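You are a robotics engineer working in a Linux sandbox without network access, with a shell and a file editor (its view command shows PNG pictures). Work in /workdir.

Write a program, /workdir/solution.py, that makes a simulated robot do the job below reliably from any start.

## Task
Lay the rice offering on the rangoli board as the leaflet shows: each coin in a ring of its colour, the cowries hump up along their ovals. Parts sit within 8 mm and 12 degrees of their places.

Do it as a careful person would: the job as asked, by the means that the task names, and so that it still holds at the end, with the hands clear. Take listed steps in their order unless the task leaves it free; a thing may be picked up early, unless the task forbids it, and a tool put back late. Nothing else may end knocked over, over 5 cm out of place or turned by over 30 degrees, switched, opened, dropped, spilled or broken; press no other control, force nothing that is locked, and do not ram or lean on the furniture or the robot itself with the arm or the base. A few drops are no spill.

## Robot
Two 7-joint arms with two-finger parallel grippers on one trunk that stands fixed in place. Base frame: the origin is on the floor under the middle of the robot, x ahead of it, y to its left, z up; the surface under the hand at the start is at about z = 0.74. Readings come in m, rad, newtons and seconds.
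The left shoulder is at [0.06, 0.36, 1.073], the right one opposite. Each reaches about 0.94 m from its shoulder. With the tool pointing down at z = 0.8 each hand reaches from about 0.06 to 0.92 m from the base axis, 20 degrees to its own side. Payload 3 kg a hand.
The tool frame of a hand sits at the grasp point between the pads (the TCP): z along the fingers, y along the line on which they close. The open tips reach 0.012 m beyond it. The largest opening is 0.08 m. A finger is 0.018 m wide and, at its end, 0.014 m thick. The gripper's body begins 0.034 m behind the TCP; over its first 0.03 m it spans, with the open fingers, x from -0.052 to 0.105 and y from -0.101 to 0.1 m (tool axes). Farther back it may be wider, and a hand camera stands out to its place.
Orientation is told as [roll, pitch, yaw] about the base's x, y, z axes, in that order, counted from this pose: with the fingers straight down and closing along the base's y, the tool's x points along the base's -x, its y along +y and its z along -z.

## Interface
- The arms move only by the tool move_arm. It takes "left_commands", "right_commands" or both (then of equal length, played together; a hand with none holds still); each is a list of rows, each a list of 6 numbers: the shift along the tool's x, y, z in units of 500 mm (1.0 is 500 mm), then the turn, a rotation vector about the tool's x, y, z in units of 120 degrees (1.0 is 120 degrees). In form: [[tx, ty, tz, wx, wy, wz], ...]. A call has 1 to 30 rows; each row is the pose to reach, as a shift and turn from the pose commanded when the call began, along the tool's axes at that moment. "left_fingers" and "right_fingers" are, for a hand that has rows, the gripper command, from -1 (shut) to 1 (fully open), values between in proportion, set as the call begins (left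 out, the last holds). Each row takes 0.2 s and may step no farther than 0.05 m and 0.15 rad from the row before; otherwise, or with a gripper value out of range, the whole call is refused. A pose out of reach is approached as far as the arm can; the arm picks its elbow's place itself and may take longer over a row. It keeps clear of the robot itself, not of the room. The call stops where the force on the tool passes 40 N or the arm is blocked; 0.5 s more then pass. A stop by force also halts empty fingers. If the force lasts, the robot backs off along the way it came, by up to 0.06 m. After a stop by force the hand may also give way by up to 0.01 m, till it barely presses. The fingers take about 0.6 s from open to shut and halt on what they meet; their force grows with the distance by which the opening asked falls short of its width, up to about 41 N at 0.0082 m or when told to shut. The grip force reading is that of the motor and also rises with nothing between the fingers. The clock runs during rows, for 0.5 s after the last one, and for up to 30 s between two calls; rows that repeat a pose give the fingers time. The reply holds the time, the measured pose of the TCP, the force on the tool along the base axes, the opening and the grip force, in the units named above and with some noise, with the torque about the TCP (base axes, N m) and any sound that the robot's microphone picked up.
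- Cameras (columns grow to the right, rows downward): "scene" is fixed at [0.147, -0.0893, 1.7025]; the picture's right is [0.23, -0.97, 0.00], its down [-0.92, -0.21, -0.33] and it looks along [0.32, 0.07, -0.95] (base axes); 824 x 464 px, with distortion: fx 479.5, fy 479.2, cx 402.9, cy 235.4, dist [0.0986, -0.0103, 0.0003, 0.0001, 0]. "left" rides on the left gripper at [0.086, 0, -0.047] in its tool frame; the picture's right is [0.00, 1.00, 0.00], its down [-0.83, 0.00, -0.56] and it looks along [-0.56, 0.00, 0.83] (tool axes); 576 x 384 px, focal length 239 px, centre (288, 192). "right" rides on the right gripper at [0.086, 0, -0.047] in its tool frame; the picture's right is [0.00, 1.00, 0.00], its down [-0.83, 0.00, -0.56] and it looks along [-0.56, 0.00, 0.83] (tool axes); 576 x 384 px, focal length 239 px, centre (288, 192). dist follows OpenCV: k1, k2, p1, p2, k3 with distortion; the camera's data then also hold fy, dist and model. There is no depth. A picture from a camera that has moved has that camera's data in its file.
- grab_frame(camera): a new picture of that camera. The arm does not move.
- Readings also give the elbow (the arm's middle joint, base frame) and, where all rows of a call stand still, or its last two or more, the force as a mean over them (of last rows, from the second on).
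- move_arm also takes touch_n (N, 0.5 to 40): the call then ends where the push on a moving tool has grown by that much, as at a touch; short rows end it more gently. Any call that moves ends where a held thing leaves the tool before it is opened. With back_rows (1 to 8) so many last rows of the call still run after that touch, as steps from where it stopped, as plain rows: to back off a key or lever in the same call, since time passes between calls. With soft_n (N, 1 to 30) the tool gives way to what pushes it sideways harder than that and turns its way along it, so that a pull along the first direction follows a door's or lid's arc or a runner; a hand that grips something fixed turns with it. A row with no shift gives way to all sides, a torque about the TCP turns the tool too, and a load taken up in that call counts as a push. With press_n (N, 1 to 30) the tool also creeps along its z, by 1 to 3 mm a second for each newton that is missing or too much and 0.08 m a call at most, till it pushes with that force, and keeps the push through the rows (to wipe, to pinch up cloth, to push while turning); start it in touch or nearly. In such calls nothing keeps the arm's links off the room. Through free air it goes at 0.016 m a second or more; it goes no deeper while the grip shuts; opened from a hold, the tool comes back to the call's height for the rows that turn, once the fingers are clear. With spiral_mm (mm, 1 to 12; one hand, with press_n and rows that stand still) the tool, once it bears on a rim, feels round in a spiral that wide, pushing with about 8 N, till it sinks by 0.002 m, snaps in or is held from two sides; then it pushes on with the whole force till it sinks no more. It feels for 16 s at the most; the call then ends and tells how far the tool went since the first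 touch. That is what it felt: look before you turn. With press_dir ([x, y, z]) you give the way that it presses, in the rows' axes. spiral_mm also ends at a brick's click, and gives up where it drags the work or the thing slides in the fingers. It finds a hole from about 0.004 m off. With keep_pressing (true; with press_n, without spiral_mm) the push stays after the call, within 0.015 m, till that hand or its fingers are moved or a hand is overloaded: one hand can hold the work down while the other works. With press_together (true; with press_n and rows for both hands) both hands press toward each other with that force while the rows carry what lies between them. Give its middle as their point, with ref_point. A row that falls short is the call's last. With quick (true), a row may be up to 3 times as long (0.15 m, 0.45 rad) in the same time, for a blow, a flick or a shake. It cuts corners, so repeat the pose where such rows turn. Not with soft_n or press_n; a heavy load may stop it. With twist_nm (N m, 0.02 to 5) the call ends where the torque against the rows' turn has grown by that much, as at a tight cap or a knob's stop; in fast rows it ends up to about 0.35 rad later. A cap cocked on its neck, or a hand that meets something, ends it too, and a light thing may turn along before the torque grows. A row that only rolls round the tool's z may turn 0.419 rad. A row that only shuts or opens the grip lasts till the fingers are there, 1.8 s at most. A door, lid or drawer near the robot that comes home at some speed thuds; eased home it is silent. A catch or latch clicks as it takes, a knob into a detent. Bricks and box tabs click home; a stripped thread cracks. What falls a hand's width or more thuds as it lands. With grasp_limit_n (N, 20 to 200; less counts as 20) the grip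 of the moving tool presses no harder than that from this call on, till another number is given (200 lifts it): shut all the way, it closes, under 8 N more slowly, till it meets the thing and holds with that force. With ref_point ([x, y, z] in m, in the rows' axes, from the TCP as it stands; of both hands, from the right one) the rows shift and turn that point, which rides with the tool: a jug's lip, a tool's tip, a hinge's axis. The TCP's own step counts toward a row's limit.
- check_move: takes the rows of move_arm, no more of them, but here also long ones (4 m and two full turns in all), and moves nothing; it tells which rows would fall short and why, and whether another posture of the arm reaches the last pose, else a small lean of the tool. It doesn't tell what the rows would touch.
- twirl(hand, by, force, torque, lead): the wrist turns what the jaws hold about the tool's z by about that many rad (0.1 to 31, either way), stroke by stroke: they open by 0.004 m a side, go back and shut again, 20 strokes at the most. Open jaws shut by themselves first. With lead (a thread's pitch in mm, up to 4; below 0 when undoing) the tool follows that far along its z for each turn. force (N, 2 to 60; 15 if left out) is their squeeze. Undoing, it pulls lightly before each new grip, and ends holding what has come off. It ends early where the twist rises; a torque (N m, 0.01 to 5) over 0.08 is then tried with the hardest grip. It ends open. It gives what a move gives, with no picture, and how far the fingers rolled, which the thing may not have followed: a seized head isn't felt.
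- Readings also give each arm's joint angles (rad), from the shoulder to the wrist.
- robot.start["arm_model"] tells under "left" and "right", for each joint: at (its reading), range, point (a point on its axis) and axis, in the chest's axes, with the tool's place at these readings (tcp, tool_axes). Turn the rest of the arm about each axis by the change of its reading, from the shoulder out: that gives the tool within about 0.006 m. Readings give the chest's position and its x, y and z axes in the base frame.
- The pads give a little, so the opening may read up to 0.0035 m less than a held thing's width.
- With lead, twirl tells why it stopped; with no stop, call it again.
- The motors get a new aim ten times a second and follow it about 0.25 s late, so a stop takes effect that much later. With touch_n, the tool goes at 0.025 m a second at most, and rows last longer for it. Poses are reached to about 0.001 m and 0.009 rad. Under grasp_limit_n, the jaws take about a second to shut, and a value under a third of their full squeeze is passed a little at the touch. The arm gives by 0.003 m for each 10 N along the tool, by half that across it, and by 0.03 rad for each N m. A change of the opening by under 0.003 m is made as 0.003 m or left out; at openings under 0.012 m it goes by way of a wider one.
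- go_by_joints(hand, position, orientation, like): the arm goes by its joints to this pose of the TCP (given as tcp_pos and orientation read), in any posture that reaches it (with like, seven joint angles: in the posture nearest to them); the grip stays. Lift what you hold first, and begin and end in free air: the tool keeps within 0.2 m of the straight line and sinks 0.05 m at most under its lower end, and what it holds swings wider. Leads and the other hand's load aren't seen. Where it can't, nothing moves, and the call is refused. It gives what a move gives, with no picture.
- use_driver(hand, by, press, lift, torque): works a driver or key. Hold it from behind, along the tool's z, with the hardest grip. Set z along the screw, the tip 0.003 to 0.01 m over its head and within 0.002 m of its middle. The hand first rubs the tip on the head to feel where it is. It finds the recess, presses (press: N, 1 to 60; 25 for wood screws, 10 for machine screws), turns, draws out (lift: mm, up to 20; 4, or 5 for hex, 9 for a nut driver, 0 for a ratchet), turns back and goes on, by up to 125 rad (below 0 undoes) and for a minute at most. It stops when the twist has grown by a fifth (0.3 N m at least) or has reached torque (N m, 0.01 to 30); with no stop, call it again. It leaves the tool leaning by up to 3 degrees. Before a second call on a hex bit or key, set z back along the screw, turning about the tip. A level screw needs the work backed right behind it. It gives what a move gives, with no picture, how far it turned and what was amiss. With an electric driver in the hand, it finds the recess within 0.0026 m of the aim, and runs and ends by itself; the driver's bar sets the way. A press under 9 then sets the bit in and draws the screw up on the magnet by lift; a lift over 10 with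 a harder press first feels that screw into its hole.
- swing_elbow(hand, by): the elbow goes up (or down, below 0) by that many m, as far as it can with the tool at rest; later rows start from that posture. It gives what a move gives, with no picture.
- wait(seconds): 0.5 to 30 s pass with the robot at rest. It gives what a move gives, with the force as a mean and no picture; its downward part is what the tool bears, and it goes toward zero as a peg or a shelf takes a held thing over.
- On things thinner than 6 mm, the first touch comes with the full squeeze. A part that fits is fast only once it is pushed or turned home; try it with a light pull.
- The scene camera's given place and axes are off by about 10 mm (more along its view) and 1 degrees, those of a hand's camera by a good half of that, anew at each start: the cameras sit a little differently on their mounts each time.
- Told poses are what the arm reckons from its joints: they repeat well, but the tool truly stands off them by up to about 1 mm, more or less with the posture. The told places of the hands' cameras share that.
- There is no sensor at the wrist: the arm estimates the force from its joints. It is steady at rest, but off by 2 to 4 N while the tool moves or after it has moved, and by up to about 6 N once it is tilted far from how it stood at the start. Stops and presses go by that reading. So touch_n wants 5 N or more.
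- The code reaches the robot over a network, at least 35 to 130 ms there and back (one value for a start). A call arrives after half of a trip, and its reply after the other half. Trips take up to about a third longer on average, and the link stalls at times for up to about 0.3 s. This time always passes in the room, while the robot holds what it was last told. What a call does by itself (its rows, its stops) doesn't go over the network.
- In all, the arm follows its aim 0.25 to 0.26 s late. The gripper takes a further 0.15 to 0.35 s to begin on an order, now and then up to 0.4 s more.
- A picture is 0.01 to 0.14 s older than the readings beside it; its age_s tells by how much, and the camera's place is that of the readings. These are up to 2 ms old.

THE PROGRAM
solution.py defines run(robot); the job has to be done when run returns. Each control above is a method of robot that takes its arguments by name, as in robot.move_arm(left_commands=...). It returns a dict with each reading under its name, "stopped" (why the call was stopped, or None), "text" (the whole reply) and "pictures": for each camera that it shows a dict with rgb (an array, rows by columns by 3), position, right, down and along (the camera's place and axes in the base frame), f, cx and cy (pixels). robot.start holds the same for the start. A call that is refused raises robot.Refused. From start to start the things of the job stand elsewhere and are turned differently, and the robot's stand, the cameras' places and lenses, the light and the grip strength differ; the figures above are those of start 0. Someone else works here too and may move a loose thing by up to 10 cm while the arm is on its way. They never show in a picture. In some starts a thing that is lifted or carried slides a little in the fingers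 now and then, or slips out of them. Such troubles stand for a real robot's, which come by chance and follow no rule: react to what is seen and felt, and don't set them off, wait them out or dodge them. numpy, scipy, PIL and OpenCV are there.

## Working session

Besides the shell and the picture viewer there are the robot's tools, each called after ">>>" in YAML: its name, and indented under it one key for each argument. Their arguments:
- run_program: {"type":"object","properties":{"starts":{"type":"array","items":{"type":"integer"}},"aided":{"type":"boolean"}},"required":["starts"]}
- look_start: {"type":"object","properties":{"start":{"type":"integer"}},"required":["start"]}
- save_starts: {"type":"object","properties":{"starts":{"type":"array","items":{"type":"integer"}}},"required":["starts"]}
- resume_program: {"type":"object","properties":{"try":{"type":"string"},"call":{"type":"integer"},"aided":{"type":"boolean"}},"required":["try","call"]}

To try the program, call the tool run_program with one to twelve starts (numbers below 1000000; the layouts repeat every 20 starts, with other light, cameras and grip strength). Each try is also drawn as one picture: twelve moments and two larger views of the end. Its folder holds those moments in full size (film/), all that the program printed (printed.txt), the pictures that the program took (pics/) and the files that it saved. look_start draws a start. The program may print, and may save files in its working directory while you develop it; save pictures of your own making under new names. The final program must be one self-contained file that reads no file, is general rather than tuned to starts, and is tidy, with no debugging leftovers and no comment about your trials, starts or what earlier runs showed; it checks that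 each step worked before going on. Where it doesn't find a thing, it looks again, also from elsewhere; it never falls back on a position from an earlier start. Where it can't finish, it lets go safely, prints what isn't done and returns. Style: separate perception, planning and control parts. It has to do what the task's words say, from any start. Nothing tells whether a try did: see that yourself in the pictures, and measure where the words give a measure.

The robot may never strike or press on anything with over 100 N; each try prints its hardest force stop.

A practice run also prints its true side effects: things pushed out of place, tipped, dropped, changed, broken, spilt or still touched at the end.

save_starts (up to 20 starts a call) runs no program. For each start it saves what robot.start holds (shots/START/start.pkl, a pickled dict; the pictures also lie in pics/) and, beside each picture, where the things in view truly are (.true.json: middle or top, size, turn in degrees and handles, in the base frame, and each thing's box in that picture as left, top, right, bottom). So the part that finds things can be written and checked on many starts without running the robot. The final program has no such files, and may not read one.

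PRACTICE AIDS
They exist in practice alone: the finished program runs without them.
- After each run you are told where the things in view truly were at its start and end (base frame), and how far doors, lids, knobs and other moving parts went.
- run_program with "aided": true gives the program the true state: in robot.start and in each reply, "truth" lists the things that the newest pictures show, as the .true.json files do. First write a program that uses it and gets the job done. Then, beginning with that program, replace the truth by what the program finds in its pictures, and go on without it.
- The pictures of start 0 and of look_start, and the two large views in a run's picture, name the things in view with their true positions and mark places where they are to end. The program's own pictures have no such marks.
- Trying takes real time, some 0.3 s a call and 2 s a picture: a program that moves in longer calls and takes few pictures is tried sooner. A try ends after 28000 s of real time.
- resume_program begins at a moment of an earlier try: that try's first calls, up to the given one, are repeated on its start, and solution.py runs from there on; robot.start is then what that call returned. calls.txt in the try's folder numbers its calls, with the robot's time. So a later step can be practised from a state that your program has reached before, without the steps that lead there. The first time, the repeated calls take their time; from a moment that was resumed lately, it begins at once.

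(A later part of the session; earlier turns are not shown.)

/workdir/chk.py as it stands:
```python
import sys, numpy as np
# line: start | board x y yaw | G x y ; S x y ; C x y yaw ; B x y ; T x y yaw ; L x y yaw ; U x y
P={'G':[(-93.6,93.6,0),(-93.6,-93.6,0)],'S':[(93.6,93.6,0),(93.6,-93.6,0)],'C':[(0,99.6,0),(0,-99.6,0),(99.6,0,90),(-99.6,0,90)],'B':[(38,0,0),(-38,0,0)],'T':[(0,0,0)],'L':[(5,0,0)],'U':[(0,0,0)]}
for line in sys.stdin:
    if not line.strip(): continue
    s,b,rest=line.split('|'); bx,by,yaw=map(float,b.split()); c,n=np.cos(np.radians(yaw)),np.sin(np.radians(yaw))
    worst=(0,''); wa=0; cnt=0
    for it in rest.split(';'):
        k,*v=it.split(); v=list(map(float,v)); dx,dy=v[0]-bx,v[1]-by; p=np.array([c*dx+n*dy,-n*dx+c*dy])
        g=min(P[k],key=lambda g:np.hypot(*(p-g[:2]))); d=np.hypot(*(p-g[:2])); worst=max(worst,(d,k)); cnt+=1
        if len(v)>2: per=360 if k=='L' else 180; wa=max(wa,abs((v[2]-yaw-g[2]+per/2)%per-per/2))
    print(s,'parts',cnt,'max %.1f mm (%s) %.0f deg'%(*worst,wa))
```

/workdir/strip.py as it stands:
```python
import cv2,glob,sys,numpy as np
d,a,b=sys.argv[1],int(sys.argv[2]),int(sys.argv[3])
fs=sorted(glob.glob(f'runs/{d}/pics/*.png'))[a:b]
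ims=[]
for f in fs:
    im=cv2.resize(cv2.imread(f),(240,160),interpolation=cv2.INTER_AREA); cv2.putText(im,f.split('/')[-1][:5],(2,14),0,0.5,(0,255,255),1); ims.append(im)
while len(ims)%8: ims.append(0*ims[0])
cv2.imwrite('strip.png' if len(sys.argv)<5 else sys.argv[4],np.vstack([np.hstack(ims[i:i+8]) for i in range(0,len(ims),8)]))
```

View /workdir/strip301.png

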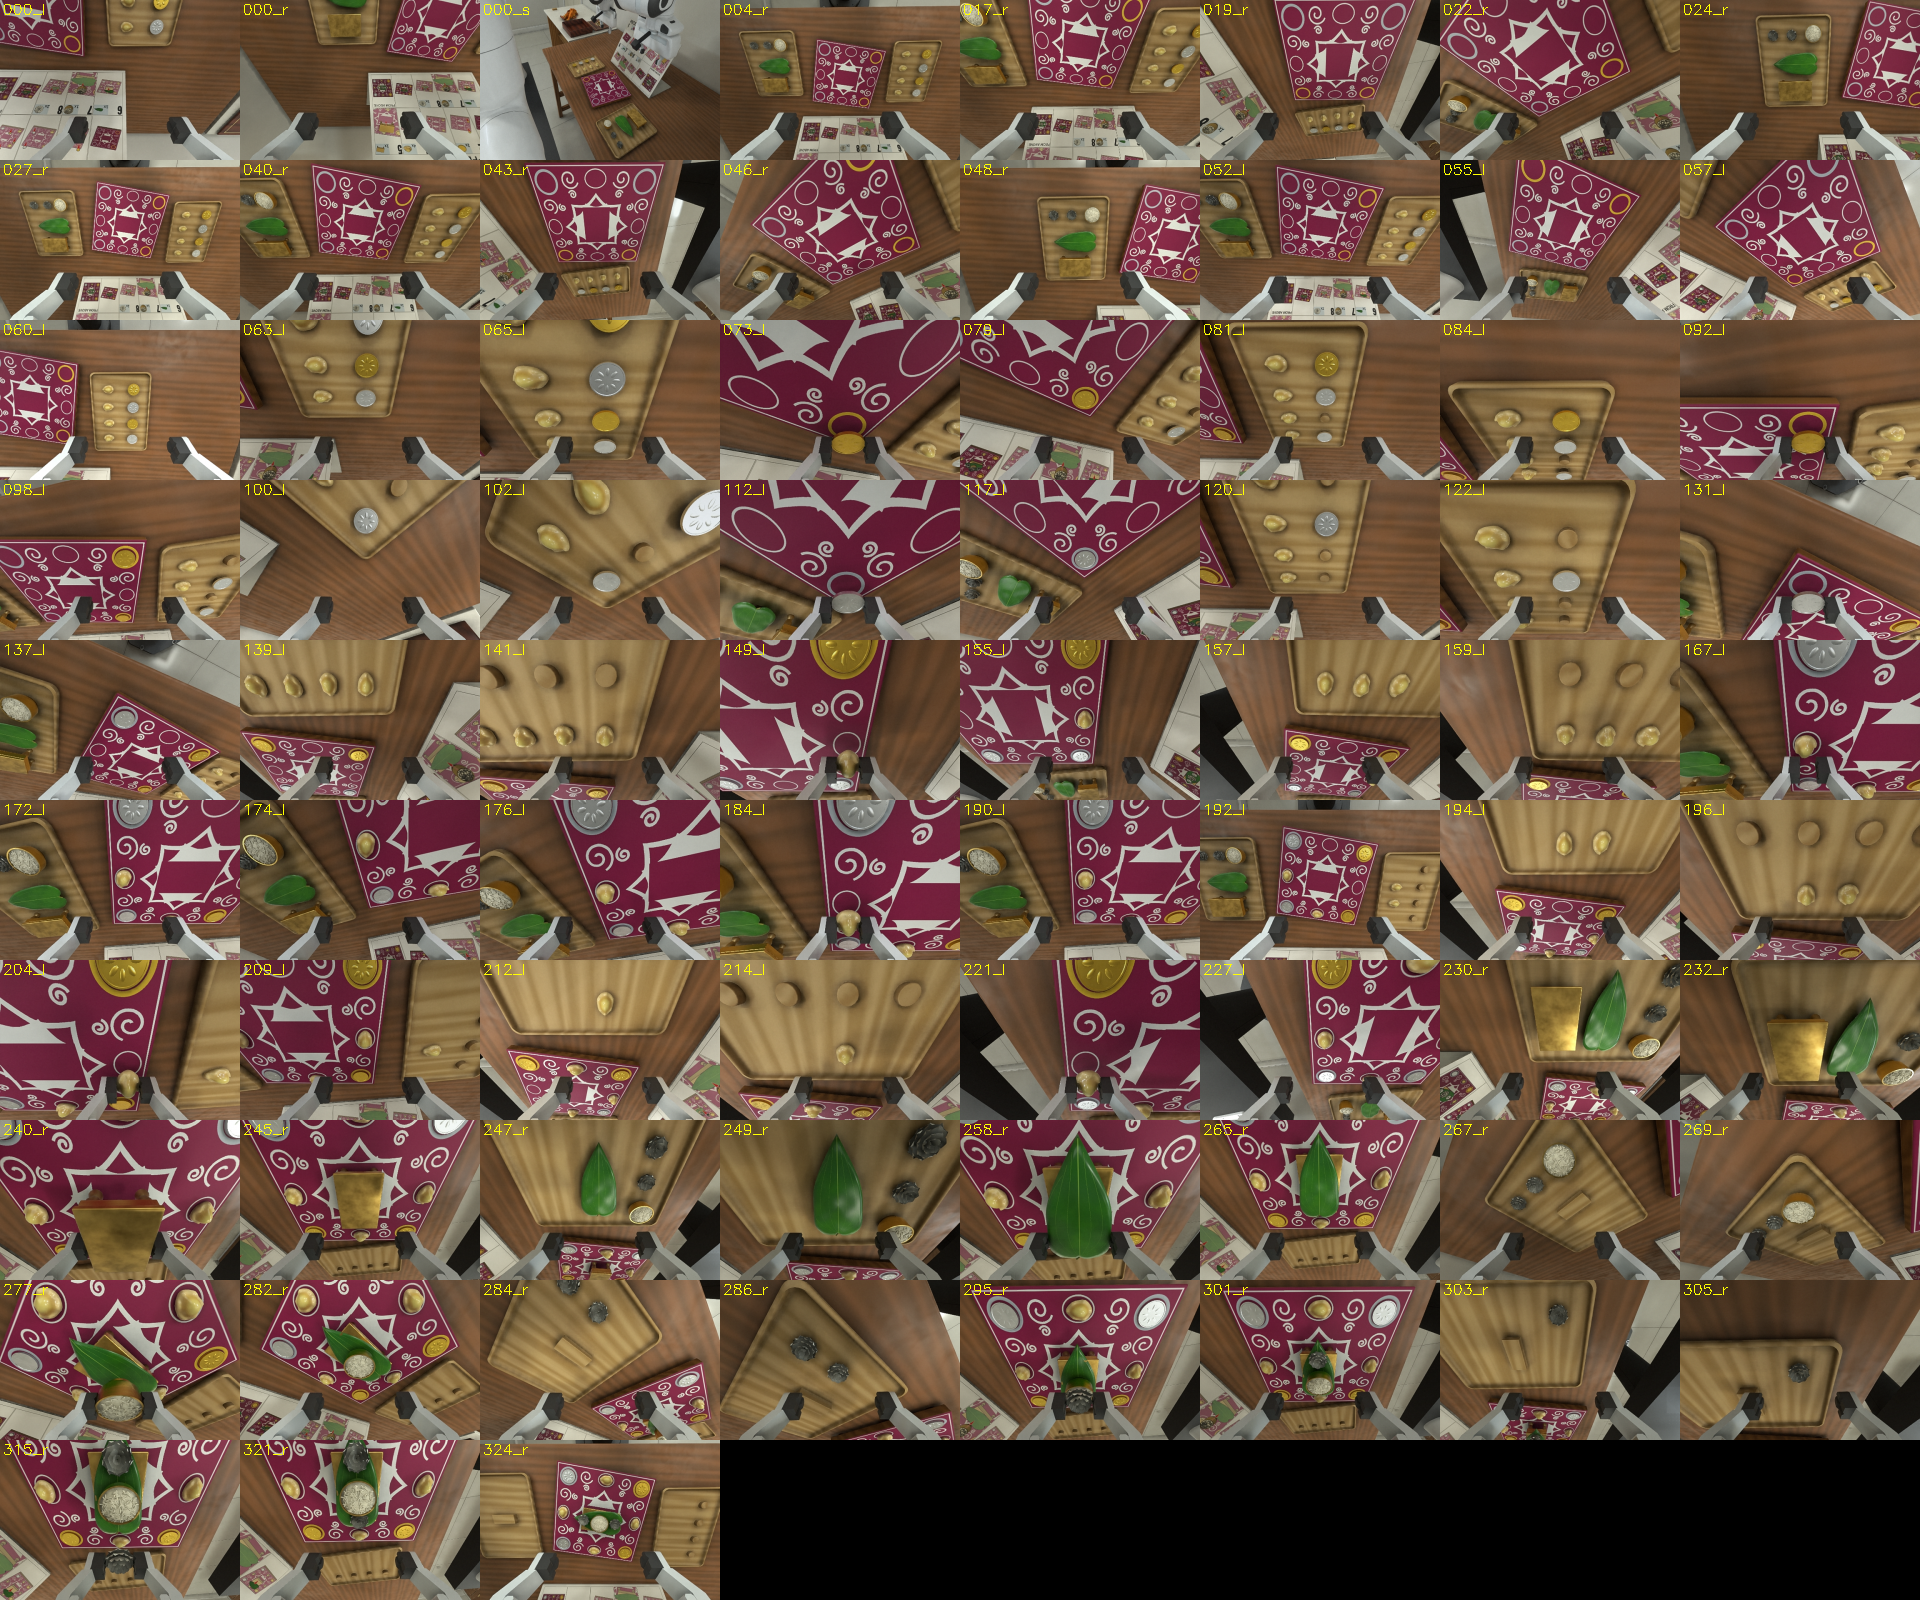

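View /workdir/strip308.png

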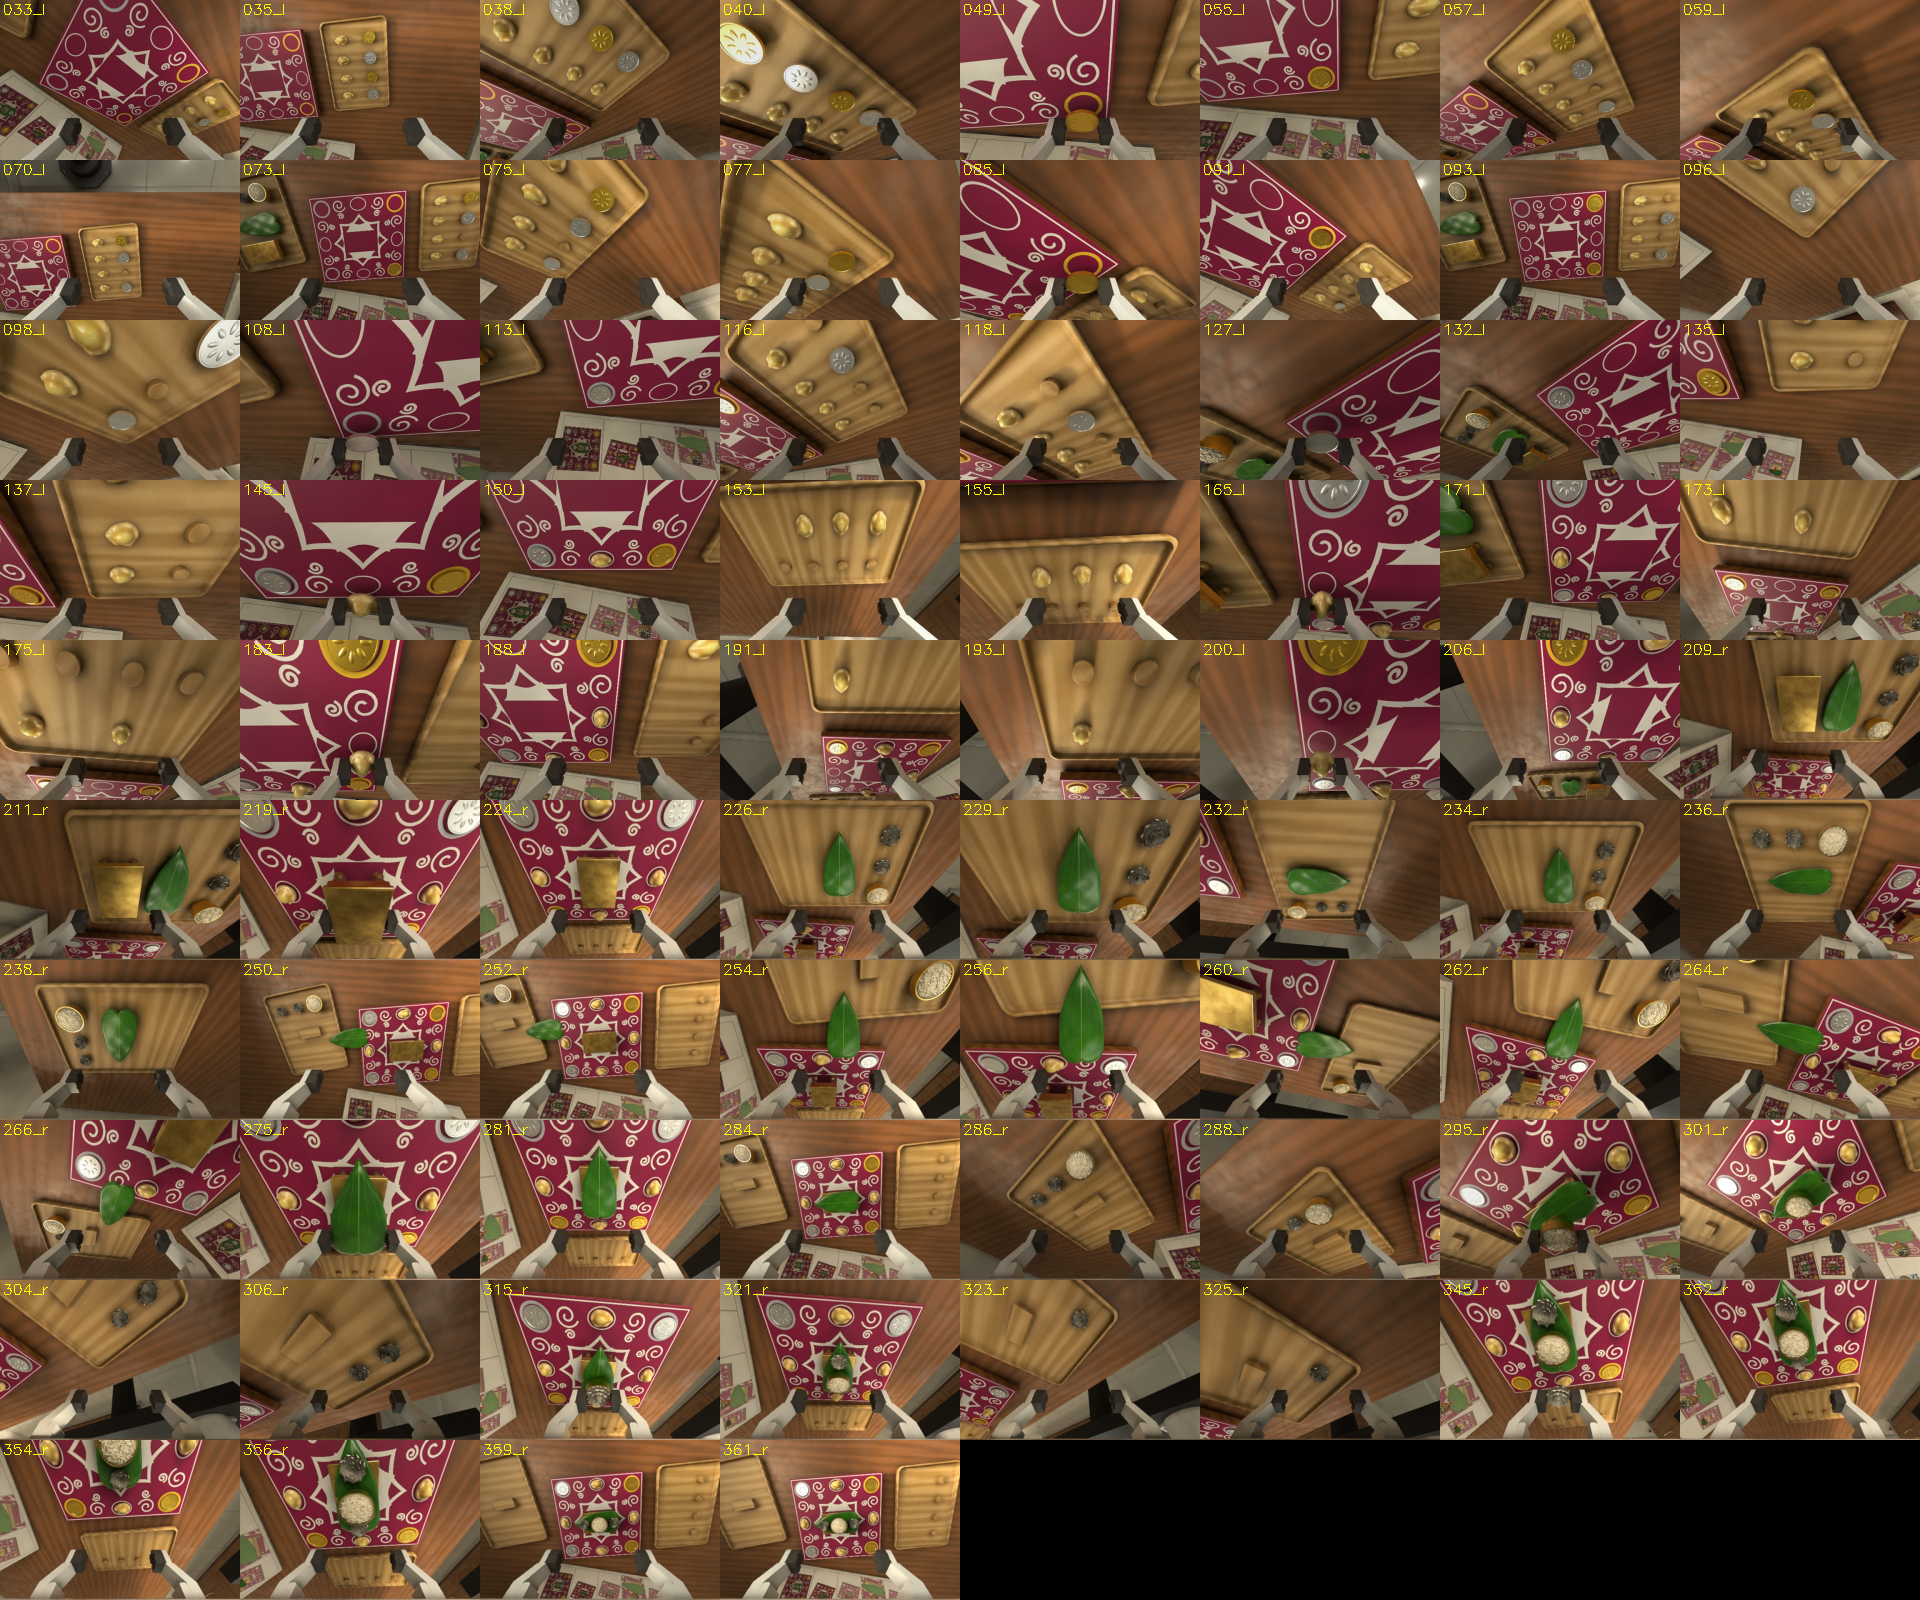

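>>> run_program:
  starts: [310,311,312,313,314,315,316,317,318,319]
  aided: false

```text
start 310: the program ran to its end; ended at 496 s after 259 calls; force stops 0; side effects: none; picture: runs/046_start310/film.png
truly, at the start (base frame, m): painted rangoli board middle [0.505, 0.025, 0.75], turned -87.0 degrees; large gold coin middle [0.368, 0.318, 0.755], turned -90.0 degrees; large gold coin middle [0.472, 0.318, 0.755], turned -90.0 degrees; large silver coin middle [0.524, 0.318, 0.755], turned -90.0 degrees; large silver coin middle [0.42, 0.318, 0.755], turned -90.0 degrees; large money cowrie middle [0.368, 0.247, 0.753], turned -90.0 degrees; large money cowrie middle [0.42, 0.246, 0.753], turned 90.0 degrees; large money cowrie middle [0.472, 0.246, 0.753], turned -90.0 degrees; large money cowrie middle [0.524, 0.245, 0.753], turned 90.0 degrees; double jasmine blossom middle [0.394, -0.264, 0.753], turned -91.0 degrees; double jasmine blossom middle [0.393, -0.312, 0.753], turned -91.0 degrees; oblong brass stool middle [0.54, -0.262, 0.76], turned -91.0 degrees; narrow betel leaf middle [0.468, -0.26, 0.754], turned -91.0 degrees; heaped rice cup middle [0.395, -0.21, 0.759], turned -91.0 degrees; leaf and flower tray middle [0.472, -0.26, 0.748], turned -91.0 degrees; rice offering leaflet middle [0.789, 0.006, 0.873], turned -93.0 degrees
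truly, at the end (base frame, m): painted rangoli board middle [0.505, 0.025, 0.75], turned -87.0 degrees; large gold coin middle [0.408, 0.115, 0.761], turned -87.0 degrees; large gold coin middle [0.595, 0.123, 0.761], turned -86.0 degrees; large silver coin middle [0.604, -0.064, 0.761], turned -88.0 degrees; large silver coin middle [0.416, -0.073, 0.761], turned -88.0 degrees; large money cowrie middle [0.407, 0.02, 0.769], turned -88.0 degrees; large money cowrie middle [0.5, 0.125, 0.769], turned 3.0 degrees; large money cowrie middle [0.509, -0.074, 0.769], turned -178.0 degrees; large money cowrie middle [0.606, 0.03, 0.769], turned 93.0 degrees; double jasmine blossom middle [0.507, -0.012, 0.799], turned -133.0 degrees; double jasmine blossom middle [0.503, 0.063, 0.799], turned -135.0 degrees; oblong brass stool middle [0.505, 0.026, 0.775], turned -87.0 degrees; narrow betel leaf middle [0.504, 0.023, 0.787], turned -87.0 degrees; heaped rice cup middle [0.505, 0.025, 0.806], turned -88.0 degrees; coin and shell tray middle [0.446, 0.282, 0.747], turned -90.0 degrees; leaf and flower tray middle [0.472, -0.26, 0.748], turned -91.0 degrees
The offering is laid.

start 311: the program ran to its end; ended at 613 s after 310 calls; force stops 0; side effects: none; picture: runs/046_start311/film.png
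truly, at the start (base frame, m): painted rangoli board middle [0.5, -0.02, 0.75], turned -85.0 degrees; large gold coin middle [0.393, 0.268, 0.755], turned -92.0 degrees; large gold coin middle [0.497, 0.264, 0.755], turned -92.0 degrees; large silver coin middle [0.549, 0.262, 0.755], turned -92.0 degrees; large silver coin middle [0.445, 0.266, 0.755], turned -92.0 degrees; large money cowrie middle [0.39, 0.196, 0.753], turned -92.0 degrees; large money cowrie middle [0.442, 0.194, 0.753], turned 88.0 degrees; large money cowrie middle [0.494, 0.192, 0.753], turned -92.0 degrees; large money cowrie middle [0.546, 0.19, 0.753], turned 88.0 degrees; double jasmine blossom middle [0.394, -0.32, 0.753], turned -82.0 degrees; double jasmine blossom middle [0.401, -0.368, 0.753], turned -82.0 degrees; oblong brass stool middle [0.537, -0.293, 0.76], turned -82.0 degrees; narrow betel leaf middle [0.466, -0.303, 0.754], turned -82.0 degrees; heaped rice cup middle [0.386, -0.267, 0.759], turned -82.0 degrees; leaf and flower tray middle [0.47, -0.303, 0.748], turned -82.0 degrees; coin and shell tray middle [0.47, 0.229, 0.747], turned -92.0 degrees
truly, at the end (base frame, m): painted rangoli board middle [0.5, -0.02, 0.75], turned -85.0 degrees; large gold coin middle [0.401, 0.066, 0.761], turned -85.0 degrees; large gold coin middle [0.585, 0.081, 0.761], turned -85.0 degrees; large silver coin middle [0.602, -0.106, 0.761], turned -85.0 degrees; large silver coin middle [0.416, -0.122, 0.761], turned -84.0 degrees; large money cowrie middle [0.402, -0.027, 0.769], turned -86.0 degrees; large money cowrie middle [0.491, 0.08, 0.769], turned 6.0 degrees; large money cowrie middle [0.51, -0.119, 0.769], turned -175.0 degrees; large money cowrie middle [0.601, -0.011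, 0.769], turned 96.0 degrees; double jasmine blossom middle [0.499, 0.019, 0.799], turned 47.0 degrees; double jasmine blossom middle [0.506, -0.057, 0.799], turned -86.0 degrees; oblong brass stool middle [0.502, -0.017, 0.775], turned -85.0 degrees; narrow betel leaf middle [0.504, -0.023, 0.787], turned -85.0 degrees; heaped rice cup middle [0.501, -0.018, 0.806], turned -85.0 degrees; leaf and flower tray middle [0.47, -0.303, 0.748], turned -82.0 degrees; coin and shell tray middle [0.47, 0.229, 0.747], turned -92.0 degrees
The offering is laid.

start 312: the program ran to its end; ended at 503 s after 267 calls; force stops 0; side effects: none; picture: runs/046_start312/film.png
truly, at the start (base frame, m): painted rangoli board middle [0.493, -0.076, 0.75], turned -94.0 degrees; large gold coin middle [0.387, 0.216, 0.755], turned -90.0 degrees; large gold coin middle [0.491, 0.216, 0.755], turned -90.0 degrees; large silver coin middle [0.543, 0.216, 0.755], turned -90.0 degrees; large silver coin middle [0.439, 0.216, 0.755], turned -90.0 degrees; large money cowrie middle [0.387, 0.145, 0.753], turned -90.0 degrees; large money cowrie middle [0.439, 0.144, 0.753], turned 90.0 degrees; large money cowrie middle [0.491, 0.145, 0.753], turned -90.0 degrees; large money cowrie middle [0.543, 0.144, 0.753], turned 90.0 degrees; double jasmine blossom middle [0.414, -0.373, 0.753], turned -79.0 degrees; double jasmine blossom middle [0.423, -0.42, 0.753], turned -79.0 degrees; oblong brass stool middle [0.557, -0.34, 0.76], turned -79.0 degrees; narrow betel leaf middle [0.486, -0.353, 0.754], turned -79.0 degrees; heaped rice cup middle [0.404, -0.32, 0.759], turned -79.0 degrees; leaf and flower tray middle [0.49, -0.352, 0.748], turned -79.0 degrees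; rice offering leaflet middle [0.763, -0.093, 0.873], turned -94.0 degrees
truly, at the end (base frame, m): painted rangoli board middle [0.493, -0.076, 0.75], turned -94.0 degrees; large gold coin middle [0.406, 0.023, 0.761], turned -94.0 degrees; large gold coin middle [0.594, 0.011, 0.761], turned -139.0 degrees; large silver coin middle [0.58, -0.177, 0.761], turned -94.0 degrees; large silver coin middle [0.394, -0.163, 0.761], turned -94.0 degrees; large money cowrie middle [0.395, -0.069, 0.769], turned -95.0 degrees; large money cowrie middle [0.499, 0.023, 0.769], turned 176.0 degrees; large money cowrie middle [0.485, -0.176, 0.769], turned -5.0 degrees; large money cowrie middle [0.593, -0.082, 0.769], turned 86.0 degrees; double jasmine blossom middle [0.491, -0.117, 0.799], turned -138.0 degrees; double jasmine blossom middle [0.496, -0.04, 0.799], turned -93.0 degrees; oblong brass stool middle [0.494, -0.077, 0.775], turned -94.0 degrees; narrow betel leaf middle [0.494, -0.081, 0.787], turned -94.0 degrees; heaped rice cup middle [0.494, -0.077, 0.806], turned -94.0 degrees; leaf and flower tray middle [0.49, -0.352, 0.748], turned -79.0 degrees; coin and shell tray middle [0.465, 0.18, 0.747], turned -90.0 degrees
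The offering is laid.

start 313: the program ran to its end; ended at 498 s after 264 calls; force stops 0; side effects: none; picture: runs/046_start313/film.png
truly, at the start (base frame, m): painted rangoli board middle [0.584, -0.02, 0.75], turned -97.0 degrees; large gold coin middle [0.494, 0.265, 0.755], turned -87.0 degrees; large gold coin middle [0.598, 0.27, 0.755], turned -87.0 degrees; large silver coin middle [0.65, 0.273, 0.755], turned -87.0 degrees; large silver coin middle [0.546, 0.268, 0.755], turned -87.0 degrees; large money cowrie middle [0.498, 0.193, 0.753], turned -87.0 degrees; large money cowrie middle [0.55, 0.195, 0.753], turned 93.0 degrees; large money cowrie middle [0.602, 0.199, 0.753], turned -87.0 degrees; large money cowrie middle [0.654, 0.201, 0.753], turned 93.0 degrees; double jasmine blossom middle [0.48, -0.326, 0.753], turned -80.0 degrees; double jasmine blossom middle [0.489, -0.373, 0.753], turned -80.0 degrees; oblong brass stool middle [0.623, -0.294, 0.76], turned -80.0 degrees; narrow betel leaf middle [0.552, -0.307, 0.754], turned -80.0 degrees; heaped rice cup middle [0.471, -0.273, 0.759], turned -80.0 degrees; leaf and flower tray middle [0.556, -0.306, 0.748], turned -80.0 degrees; coin and shell tray middle [0.574, 0.233, 0.747], turned -87.0 degrees
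truly, at the end (base frame, m): painted rangoli board middle [0.584, -0.02, 0.75], turned -97.0 degrees; large gold coin middle [0.503, 0.084, 0.761], turned -97.0 degrees; large gold coin middle [0.688, 0.061, 0.761], turned -51.0 degrees; large silver coin middle [0.667, -0.125, 0.761], turned -97.0 degrees; large silver coin middle [0.479, -0.101, 0.761], turned -97.0 degrees; large money cowrie middle [0.485, -0.009, 0.769], turned -97.0 degrees; large money cowrie middle [0.572, -0.12, 0.769], turned 174.0 degrees; large money cowrie middle [0.596, 0.079, 0.769], turned -7.0 degrees; large money cowrie middle [0.682, -0.033, 0.769], turned 83.0 degrees; double jasmine blossom middle [0.579, -0.06, 0.799], turned -142.0 degrees; double jasmine blossom middle [0.588, 0.016, 0.799], turned -143.0 degrees; oblong brass stool middle [0.584, -0.02, 0.775], turned -97.0 degrees; narrow betel leaf middle [0.585, -0.024, 0.787], turned -97.0 degrees; heaped rice cup middle [0.584, -0.021, 0.806], turned -97.0 degrees; leaf and flower tray middle [0.556, -0.306, 0.748], turned -80.0 degrees; coin and shell tray middle [0.574, 0.233, 0.747], turned -87.0 degrees
The offering is laid.

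start 314: the program ran to its end; ended at 473 s after 261 calls; force stops 0; side effects: none; picture: runs/046_start314/film.png
truly, at the start (base frame, m): painted rangoli board middle [0.482, 0.019, 0.75], turned -92.0 degrees; large gold coin middle [0.397, 0.308, 0.755], turned -86.0 degrees; large gold coin middle [0.501, 0.316, 0.755], turned -86.0 degrees; large silver coin middle [0.553, 0.32, 0.755], turned -86.0 degrees; large silver coin middle [0.449, 0.312, 0.755], turned -86.0 degrees; large money cowrie middle [0.403, 0.237, 0.753], turned -86.0 degrees; large money cowrie middle [0.454, 0.24, 0.753], turned 94.0 degrees; large money cowrie middle [0.506, 0.245, 0.753], turned -86.0 degrees; large money cowrie middle [0.558, 0.248, 0.753], turned 94.0 degrees; double jasmine blossom middle [0.379, -0.257, 0.753], turned -83.0 degrees; double jasmine blossom middle [0.385, -0.305, 0.753], turned -83.0 degrees; oblong brass stool middle [0.524, -0.234, 0.76], turned -83.0 degrees; narrow betel leaf middle [0.452, -0.242, 0.754], turned -83.0 degrees; heaped rice cup middle [0.373, -0.204, 0.759], turned -83.0 degrees; leaf and flower tray middle [0.456, -0.242, 0.748], turned -83.0 degrees; coin and shell tray middle [0.478, 0.278, 0.747], turned -86.0 degrees
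truly, at the end (base frame, m): painted rangoli board middle [0.482, 0.019, 0.75], turned -92.0 degrees; large gold coin middle [0.392, 0.115, 0.761], turned -92.0 degrees; large gold coin middle [0.579, 0.109, 0.761], turned -92.0 degrees; large silver coin middle [0.573, -0.079, 0.761], turned -46.0 degrees; large silver coin middle [0.386, -0.072, 0.761], turned -92.0 degrees; large money cowrie middle [0.383, 0.021, 0.769], turned -92.0 degrees; large money cowrie middle [0.479, -0.081, 0.769], turned 179.0 degrees; large money cowrie middle [0.487, 0.118, 0.769], turned -2.0 degrees; large money cowrie middle [0.581, 0.015, 0.769], turned 88.0 degrees; double jasmine blossom middle [0.481, -0.018, 0.799], turned -47.0 degrees; double jasmine blossom middle [0.484, 0.057, 0.799], turned -48.0 degrees; oblong brass stool middle [0.483, 0.019, 0.775], turned -92.0 degrees; narrow betel leaf middle [0.482, 0.014, 0.787], turned -92.0 degrees; heaped rice cup middle [0.482, 0.018, 0.806], turned -92.0 degrees; coin and shell tray middle [0.478, 0.278, 0.747], turned -86.0 degrees; leaf and flower tray middle [0.456, -0.242, 0.748], turned -83.0 degrees
The offering is laid.

start 315: the program ran to its end; ended at 490 s after 267 calls; force stops 0; side effects: none; picture: runs/046_start315/film.png
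truly, at the start (base frame, m): painted rangoli board middle [0.535, -0.08, 0.75], turned -96.0 degrees; large gold coin middle [0.411, 0.217, 0.755], turned -93.0 degrees; large gold coin middle [0.514, 0.213, 0.755], turned -93.0 degrees; large silver coin middle [0.566, 0.21, 0.755], turned -93.0 degrees; large silver coin middle [0.462, 0.215, 0.755], turned -93.0 degrees; large money cowrie middle [0.407, 0.146, 0.753], turned -93.0 degrees; large money cowrie middle [0.459, 0.143, 0.753], turned 87.0 degrees; large money cowrie middle [0.511, 0.141, 0.753], turned -93.0 degrees; large money cowrie middle [0.563, 0.138, 0.753], turned 87.0 degrees; double jasmine blossom middle [0.448, -0.342, 0.753], turned -98.0 degrees; double jasmine blossom middle [0.441, -0.389, 0.753], turned -98.0 degrees; oblong brass stool middle [0.593, -0.357, 0.76], turned -98.0 degrees; narrow betel leaf middle [0.522, -0.346, 0.754], turned -98.0 degrees; heaped rice cup middle [0.455, -0.288, 0.759], turned -98.0 degrees; coin and shell tray middle [0.487, 0.178, 0.747], turned -93.0 degrees; leaf and flower tray middle [0.526, -0.347, 0.748], turned -98.0 degrees
truly, at the end (base frame, m): painted rangoli board middle [0.535, -0.08, 0.75], turned -96.0 degrees; large gold coin middle [0.451, 0.023, 0.761], turned -96.0 degrees; large gold coin middle [0.637, 0.004, 0.761], turned -95.0 degrees; large silver coin middle [0.619, -0.182, 0.761], turned -96.0 degrees; large silver coin middle [0.432, -0.164, 0.761], turned -95.0 degrees; large money cowrie middle [0.436, -0.07, 0.769], turned -95.0 degrees; large money cowrie middle [0.543, 0.02, 0.769], turned 175.0 degrees; large money cowrie middle [0.525, -0.179, 0.769], turned -5.0 degrees; large money cowrie middle [0.634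, -0.09, 0.769], turned 84.0 degrees; double jasmine blossom middle [0.532, -0.118, 0.799], turned -140.0 degrees; double jasmine blossom middle [0.539, -0.042, 0.799], turned -96.0 degrees; oblong brass stool middle [0.535, -0.08, 0.775], turned -95.0 degrees; narrow betel leaf middle [0.533, -0.085, 0.787], turned -96.0 degrees; heaped rice cup middle [0.535, -0.081, 0.806], turned -95.0 degrees; leaf and flower tray middle [0.526, -0.347, 0.748], turned -98.0 degrees
The offering is laid.

start 316: the program ran to its end; ended at 459 s after 249 calls; force stops 0; side effects: none; picture: runs/046_start316/film.png
truly, at the start (base frame, m): painted rangoli board middle [0.487, -0.028, 0.75], turned -89.0 degrees; large gold coin middle [0.418, 0.271, 0.755], turned -97.0 degrees; large gold coin middle [0.521, 0.259, 0.755], turned -97.0 degrees; large silver coin middle [0.573, 0.253, 0.755], turned -97.0 degrees; large silver coin middle [0.47, 0.265, 0.755], turned -97.0 degrees; large money cowrie middle [0.41, 0.199, 0.753], turned -97.0 degrees; large money cowrie middle [0.461, 0.193, 0.753], turned 83.0 degrees; large money cowrie middle [0.513, 0.188, 0.753], turned -97.0 degrees; large money cowrie middle [0.565, 0.181, 0.753], turned 83.0 degrees; double jasmine blossom middle [0.39, -0.289, 0.753], turned -88.0 degrees; double jasmine blossom middle [0.392, -0.337, 0.753], turned -88.0 degrees; oblong brass stool middle [0.536, -0.278, 0.76], turned -88.0 degrees; narrow betel leaf middle [0.464, -0.28, 0.754], turned -88.0 degrees; heaped rice cup middle [0.388, -0.235, 0.759], turned -88.0 degrees; coin and shell tray middle [0.491, 0.226, 0.747], turned -97.0 degrees; leaf and flower tray middle [0.468, -0.28, 0.748], turned -88.0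 degrees
truly, at the end (base frame, m): painted rangoli board middle [0.487, -0.028, 0.75], turned -89.0 degrees; large gold coin middle [0.392, 0.065, 0.761], turned -89.0 degrees; large gold coin middle [0.579, 0.068, 0.761], turned -89.0 degrees; large silver coin middle [0.582, -0.118, 0.761], turned -89.0 degrees; large silver coin middle [0.395, -0.122, 0.761], turned -89.0 degrees; large money cowrie middle [0.388, -0.029, 0.769], turned -88.0 degrees; large money cowrie middle [0.485, 0.073, 0.769], turned 0.0 degrees; large money cowrie middle [0.489, -0.126, 0.769], turned -178.0 degrees; large money cowrie middle [0.587, -0.024, 0.769], turned 90.0 degrees; double jasmine blossom middle [0.488, -0.064, 0.799], turned -44.0 degrees; double jasmine blossom middle [0.486, 0.011, 0.799], turned -90.0 degrees; oblong brass stool middle [0.487, -0.026, 0.775], turned -89.0 degrees; narrow betel leaf middle [0.487, -0.031, 0.787], turned -90.0 degrees; heaped rice cup middle [0.487, -0.026, 0.806], turned -90.0 degrees; leaf and flower tray middle [0.468, -0.28, 0.748], turned -88.0 degrees; coin and shell tray middle [0.491, 0.226, 0.747], turned -97.0 degrees
The offering is laid.

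start 317: the program ran to its end; ended at 1093 s after 436 calls; force stops 0; side effects: none; picture: runs/046_start317/film.png
truly, at the start (base frame, m): painted rangoli board middle [0.503, -0.02, 0.75], turned -86.0 degrees; large gold coin middle [0.385, 0.262, 0.755], turned -83.0 degrees; large gold coin middle [0.488, 0.276, 0.755], turned -83.0 degrees; large silver coin middle [0.54, 0.282, 0.755], turned -83.0 degrees; large silver coin middle [0.437, 0.269, 0.755], turned -83.0 degrees; large money cowrie middle [0.394, 0.191, 0.753], turned -83.0 degrees; large money cowrie middle [0.446, 0.197, 0.753], turned 97.0 degrees; large money cowrie middle [0.497, 0.205, 0.753], turned -83.0 degrees; large money cowrie middle [0.549, 0.211, 0.753], turned 97.0 degrees; double jasmine blossom middle [0.384, -0.308, 0.753], turned -88.0 degrees; double jasmine blossom middle [0.386, -0.356, 0.753], turned -88.0 degrees; oblong brass stool middle [0.53, -0.296, 0.76], turned -88.0 degrees; narrow betel leaf middle [0.457, -0.299, 0.754], turned -88.0 degrees; heaped rice cup middle [0.382, -0.254, 0.759], turned -88.0 degrees; coin and shell tray middle [0.467, 0.237, 0.747], turned -83.0 degrees; rice offering leaflet middle [0.769, -0.014, 0.873], turned -93.0 degrees
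truly, at the end (base frame, m): painted rangoli board middle [0.503, -0.02, 0.75], turned -86.0 degrees; large gold coin middle [0.404, 0.066, 0.761], turned -87.0 degrees; large silver coin middle [0.601, -0.108, 0.761], turned -39.0 degrees; large silver coin middle [0.414, -0.119, 0.761], turned -77.0 degrees; large money cowrie middle [0.603, -0.015, 0.769], turned -86.0 degrees; large money cowrie middle [0.507, -0.121, 0.769], turned -173.0 degrees; large money cowrie middle [0.495, 0.078, 0.769], turned 4.0 degrees; large money cowrie middle [0.402, -0.025, 0.769], turned 94.0 degrees; double jasmine blossom middle [0.505, -0.059, 0.799], turned -131.0 degrees; double jasmine blossom middle [0.501, 0.015, 0.799], turned -87.0 degrees; oblong brass stool middle [0.503, -0.022, 0.775], turned -87.0 degrees; narrow betel leaf middle [0.502, -0.027, 0.787], turned -87.0 degrees; heaped rice cup middle [0.502, -0.02, 0.806], turned -87.0 degrees; leaf and flower tray middle [0.462, -0.299, 0.748], turned -88.0 degrees; coin and shell tray middle [0.466, 0.223, 0.747], turned -79.0 degrees
The offering is laid.

start 318: the program ran to its end; ended at 501 s after 278 calls; force stops 0; side effects: none; picture: runs/046_start318/film.png
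truly, at the start (base frame, m): painted rangoli board middle [0.575, -0.011, 0.75], turned -91.0 degrees; large gold coin middle [0.465, 0.262, 0.755], turned -87.0 degrees; large gold coin middle [0.569, 0.268, 0.755], turned -87.0 degrees; large silver coin middle [0.621, 0.271, 0.755], turned -87.0 degrees; large silver coin middle [0.517, 0.265, 0.755], turned -87.0 degrees; large money cowrie middle [0.469, 0.191, 0.753], turned -87.0 degrees; large money cowrie middle [0.521, 0.193, 0.753], turned 93.0 degrees; large money cowrie middle [0.573, 0.197, 0.753], turned -87.0 degrees; large money cowrie middle [0.625, 0.199, 0.753], turned 93.0 degrees; double jasmine blossom middle [0.481, -0.292, 0.753], turned -104.0 degrees; double jasmine blossom middle [0.469, -0.338, 0.753], turned -104.0 degrees; oblong brass stool middle [0.624, -0.322, 0.76], turned -104.0 degrees; narrow betel leaf middle [0.554, -0.304, 0.754], turned -104.0 degrees; heaped rice cup middle [0.495, -0.239, 0.759], turned -104.0 degrees; coin and shell tray middle [0.545, 0.231, 0.747], turned -87.0 degrees; leaf and flower tray middle [0.558, -0.305, 0.748], turned -104.0 degrees
truly, at the end (base frame, m): painted rangoli board middle [0.575, -0.011, 0.75], turned -91.0 degrees; large gold coin middle [0.484, 0.085, 0.761], turned -91.0 degrees; large gold coin middle [0.672, 0.082, 0.761], turned -45.0 degrees; large silver coin middle [0.668, -0.106, 0.761], turned -46.0 degrees; large silver coin middle [0.48, -0.102, 0.761], turned -90.0 degrees; large money cowrie middle [0.476, -0.009, 0.769], turned -92.0 degrees; large money cowrie middle [0.577, 0.09, 0.769], turned -180.0 degrees; large money cowrie middle [0.574, -0.11, 0.769], turned -1.0 degrees; large money cowrie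 middle [0.675, -0.012, 0.769], turned 89.0 degrees; double jasmine blossom middle [0.576, -0.049, 0.799], turned -47.0 degrees; double jasmine blossom middle [0.577, 0.028, 0.799], turned -137.0 degrees; oblong brass stool middle [0.576, -0.009, 0.775], turned -91.0 degrees; narrow betel leaf middle [0.576, -0.013, 0.787], turned -91.0 degrees; heaped rice cup middle [0.576, -0.011, 0.806], turned -91.0 degrees; leaf and flower tray middle [0.558, -0.305, 0.748], turned -104.0 degrees; coin and shell tray middle [0.545, 0.231, 0.747], turned -87.0 degrees
The offering is laid.

start 319: the program ran to its end; ended at 522 s after 272 calls; force stops 0; side effects: none; picture: runs/046_start319/film.png
truly, at the start (base frame, m): painted rangoli board middle [0.486, -0.111, 0.75], turned -91.0 degrees; large gold coin middle [0.371, 0.168, 0.755], turned -92.0 degrees; large gold coin middle [0.474, 0.164, 0.755], turned -92.0 degrees; large silver coin middle [0.526, 0.162, 0.755], turned -92.0 degrees; large silver coin middle [0.422, 0.166, 0.755], turned -92.0 degrees; large money cowrie middle [0.368, 0.096, 0.753], turned -92.0 degrees; large money cowrie middle [0.42, 0.093, 0.753], turned 88.0 degrees; large money cowrie middle [0.472, 0.092, 0.753], turned -92.0 degrees; large money cowrie middle [0.524, 0.089, 0.753], turned 88.0 degrees; double jasmine blossom middle [0.392, -0.369, 0.753], turned -103.0 degrees; double jasmine blossom middle [0.381, -0.416, 0.753], turned -103.0 degrees; oblong brass stool middle [0.536, -0.397, 0.76], turned -103.0 degrees; narrow betel leaf middle [0.466, -0.38, 0.754], turned -103.0 degrees; heaped rice cup middle [0.405, -0.317, 0.759], turned -103.0 degrees; leaf and flower tray middle [0.47, -0.381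, 0.748], turned -103.0 degrees; coin and shell tray middle [0.447, 0.129, 0.747], turned -92.0 degrees
truly, at the end (base frame, m): painted rangoli board middle [0.486, -0.111, 0.75], turned -91.0 degrees; large gold coin middle [0.393, -0.017, 0.761], turned -91.0 degrees; large gold coin middle [0.581, -0.018, 0.761], turned -91.0 degrees; large silver coin middle [0.578, -0.206, 0.761], turned -90.0 degrees; large silver coin middle [0.39, -0.204, 0.761], turned -91.0 degrees; large money cowrie middle [0.487, -0.012, 0.769], turned -1.0 degrees; large money cowrie middle [0.483, -0.21, 0.769], turned 179.0 degrees; large money cowrie middle [0.385, -0.11, 0.769], turned -91.0 degrees; large money cowrie middle [0.585, -0.112, 0.769], turned 89.0 degrees; double jasmine blossom middle [0.484, -0.151, 0.799], turned -46.0 degrees; double jasmine blossom middle [0.486, -0.073, 0.799], turned -92.0 degrees; oblong brass stool middle [0.485, -0.11, 0.775], turned -91.0 degrees; narrow betel leaf middle [0.483, -0.115, 0.787], turned -90.0 degrees; heaped rice cup middle [0.484, -0.109, 0.806], turned -92.0 degrees; leaf and flower tray middle [0.47, -0.381, 0.748], turned -103.0 degrees; coin and shell tray middle [0.447, 0.129, 0.747], turned -92.0 degrees
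The offering is laid.
```

```bash
cd /workdir && md5sum solution.py core.py runs/046_start317/solution.py && python chk.py <<'E'
310|505 25 -87|G 408 115;G 595 123;S 604 -64;S 416 -73;C 407 20 -88;C 500 125 3;C 509 -74 -178;C 606 30 93;B 507 -12;B 503 63;T 505 26 -87;L 504 23 -87;U 505 25
311|500 -20 -85|G 401 66;G 585 81;S 602 -106;S 416 -122;C 402 -27 -86;C 491 80 6;C 510 -119 -175;C 601 -11 96;B 499 19;B 506 -57;T 502 -17 -85;L 504 -23 -85;U 501 -18
312|493 -76 -94|G 406 23;G 594 11;S 580 -177;S 394 -163;C 395 -69 -95;C 499 23 176;C 485 -176 -5;C 593 -82 86;B 491 -117;B 496 -40;T 494 -77 -94;L 494 -81 -94;U 494 -77
313|584 -20 -97|G 503 84;G 688 61;S 667 -125;S 479 -101;C 485 -9 -97;C 572 -120 174;C 596 79 -7;C 682 -33 83;B 579 -60;B 588 16;T 584 -20 -97;L 585 -24 -97;U 584 -21
314|482 19 -92|G 392 115;G 579 109;S 573 -79;S 386 -72;C 383 21 -92;C 479 -81 179;C 487 118 -2;C 581 15 88;B 481 -18;B 484 57;T 483 19 -92;L 482 14 -92;U 482 18
315|535 -80 -96|G 451 23;G 637 4;S 619 -182;S 432 -164;C 436 -70 -95;C 543 20 175;C 525 -179 -5;C 634 -90 84;B 532 -118;B 539 -42;T 535 -80 -95;L 533 -85 -96;U 535 -81
316|487 -28 -89|G 392 65;G 579 68;S 582 -118;S 395 -122;C 388 -29 -88;C 485 73 0;C 489 -126 -178;C 587 -24 90;B 488 -64;B 486 11;T 487 -26 -89;L 487 -31 -90;U 487 -26
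317|503 -20 -86|G 404 66;S 601 -108;S 414 -119;C 603 -15 -86;C 507 -121 -173;C 495 78 4;C 402 -25 94;B 505 -59;B 501 15;T 503 -22 -87;L 502 -27 -87;U 502 -20
318|575 -11 -91|G 484 85;G 672 82;S 668 -106;S 480 -102;C 476 -9 -92;C 577 90 -180;C 574 -110 -1;C 675 -12 89;B 576 -49;B 577 28;T 576 -9 -91;L 576 -13 -91;U 576 -11
319|486 -111 -91|G 393 -17;G 581 -18;S 578 -206;S 390 -204;C 487 -12 -1;C 483 -210 179;C 385 -110 -91;C 585 -112 89;B 484 -151;B 486 -73;T 485 -110 -91;L 483 -115 -90;U 484 -109
E
for s in 310 311 312 313 314 315 316 317 318 319; do echo -n "$s: pics $(ls runs/046_start$s/pics/*.png | wc -l); "; done; echo
python - <<'E'
import cv2,glob,numpy as np
ims=[]
for s in range(310,320):
    f=sorted(glob.glob(f'runs/046_start{s}/pics/*.png'))[-1]
    im=cv2.imread(f)[40:340,130:450].copy()
    cv2.putText(im,str(s),(4,18),0,0.6,(0,255,255),2); ims.append(im)
cv2.imwrite('sheet046.png',np.vstack([np.hstack(ims[:5]),np.hstack(ims[5:])]))
E
python strip.py 046_start317 10 90 strip317a.png; python strip.py 046_start317 90 170 strip317b.png
```

```text
3abce788ce82daf14d52468dbeb578eb  solution.py
3abce788ce82daf14d52468dbeb578eb  core.py
3abce788ce82daf14d52468dbeb578eb  runs/046_start317/solution.py
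310 parts 13 max 3.2 mm (L) 1 deg
311 parts 13 max 4.1 mm (L) 1 deg
312 parts 13 max 3.2 mm (B) 1 deg
313 parts 13 max 2.3 mm (B) 1 deg
314 parts 13 max 1.6 mm (C) 1 deg
315 parts 13 max 2.6 mm (C) 1 deg
316 parts 13 max 2.3 mm (C) 1 deg
317 parts 12 max 3.4 mm (C) 3 deg
318 parts 13 max 3.2 mm (L) 1 deg
319 parts 13 max 3.1 mm (L) 1 deg
310: pics 68; 311: pics 81; 312: pics 73; 313: pics 73; 314: pics 65; 315: pics 69; 316: pics 65; 317: pics 123; 318: pics 72; 319: pics 76; 
```

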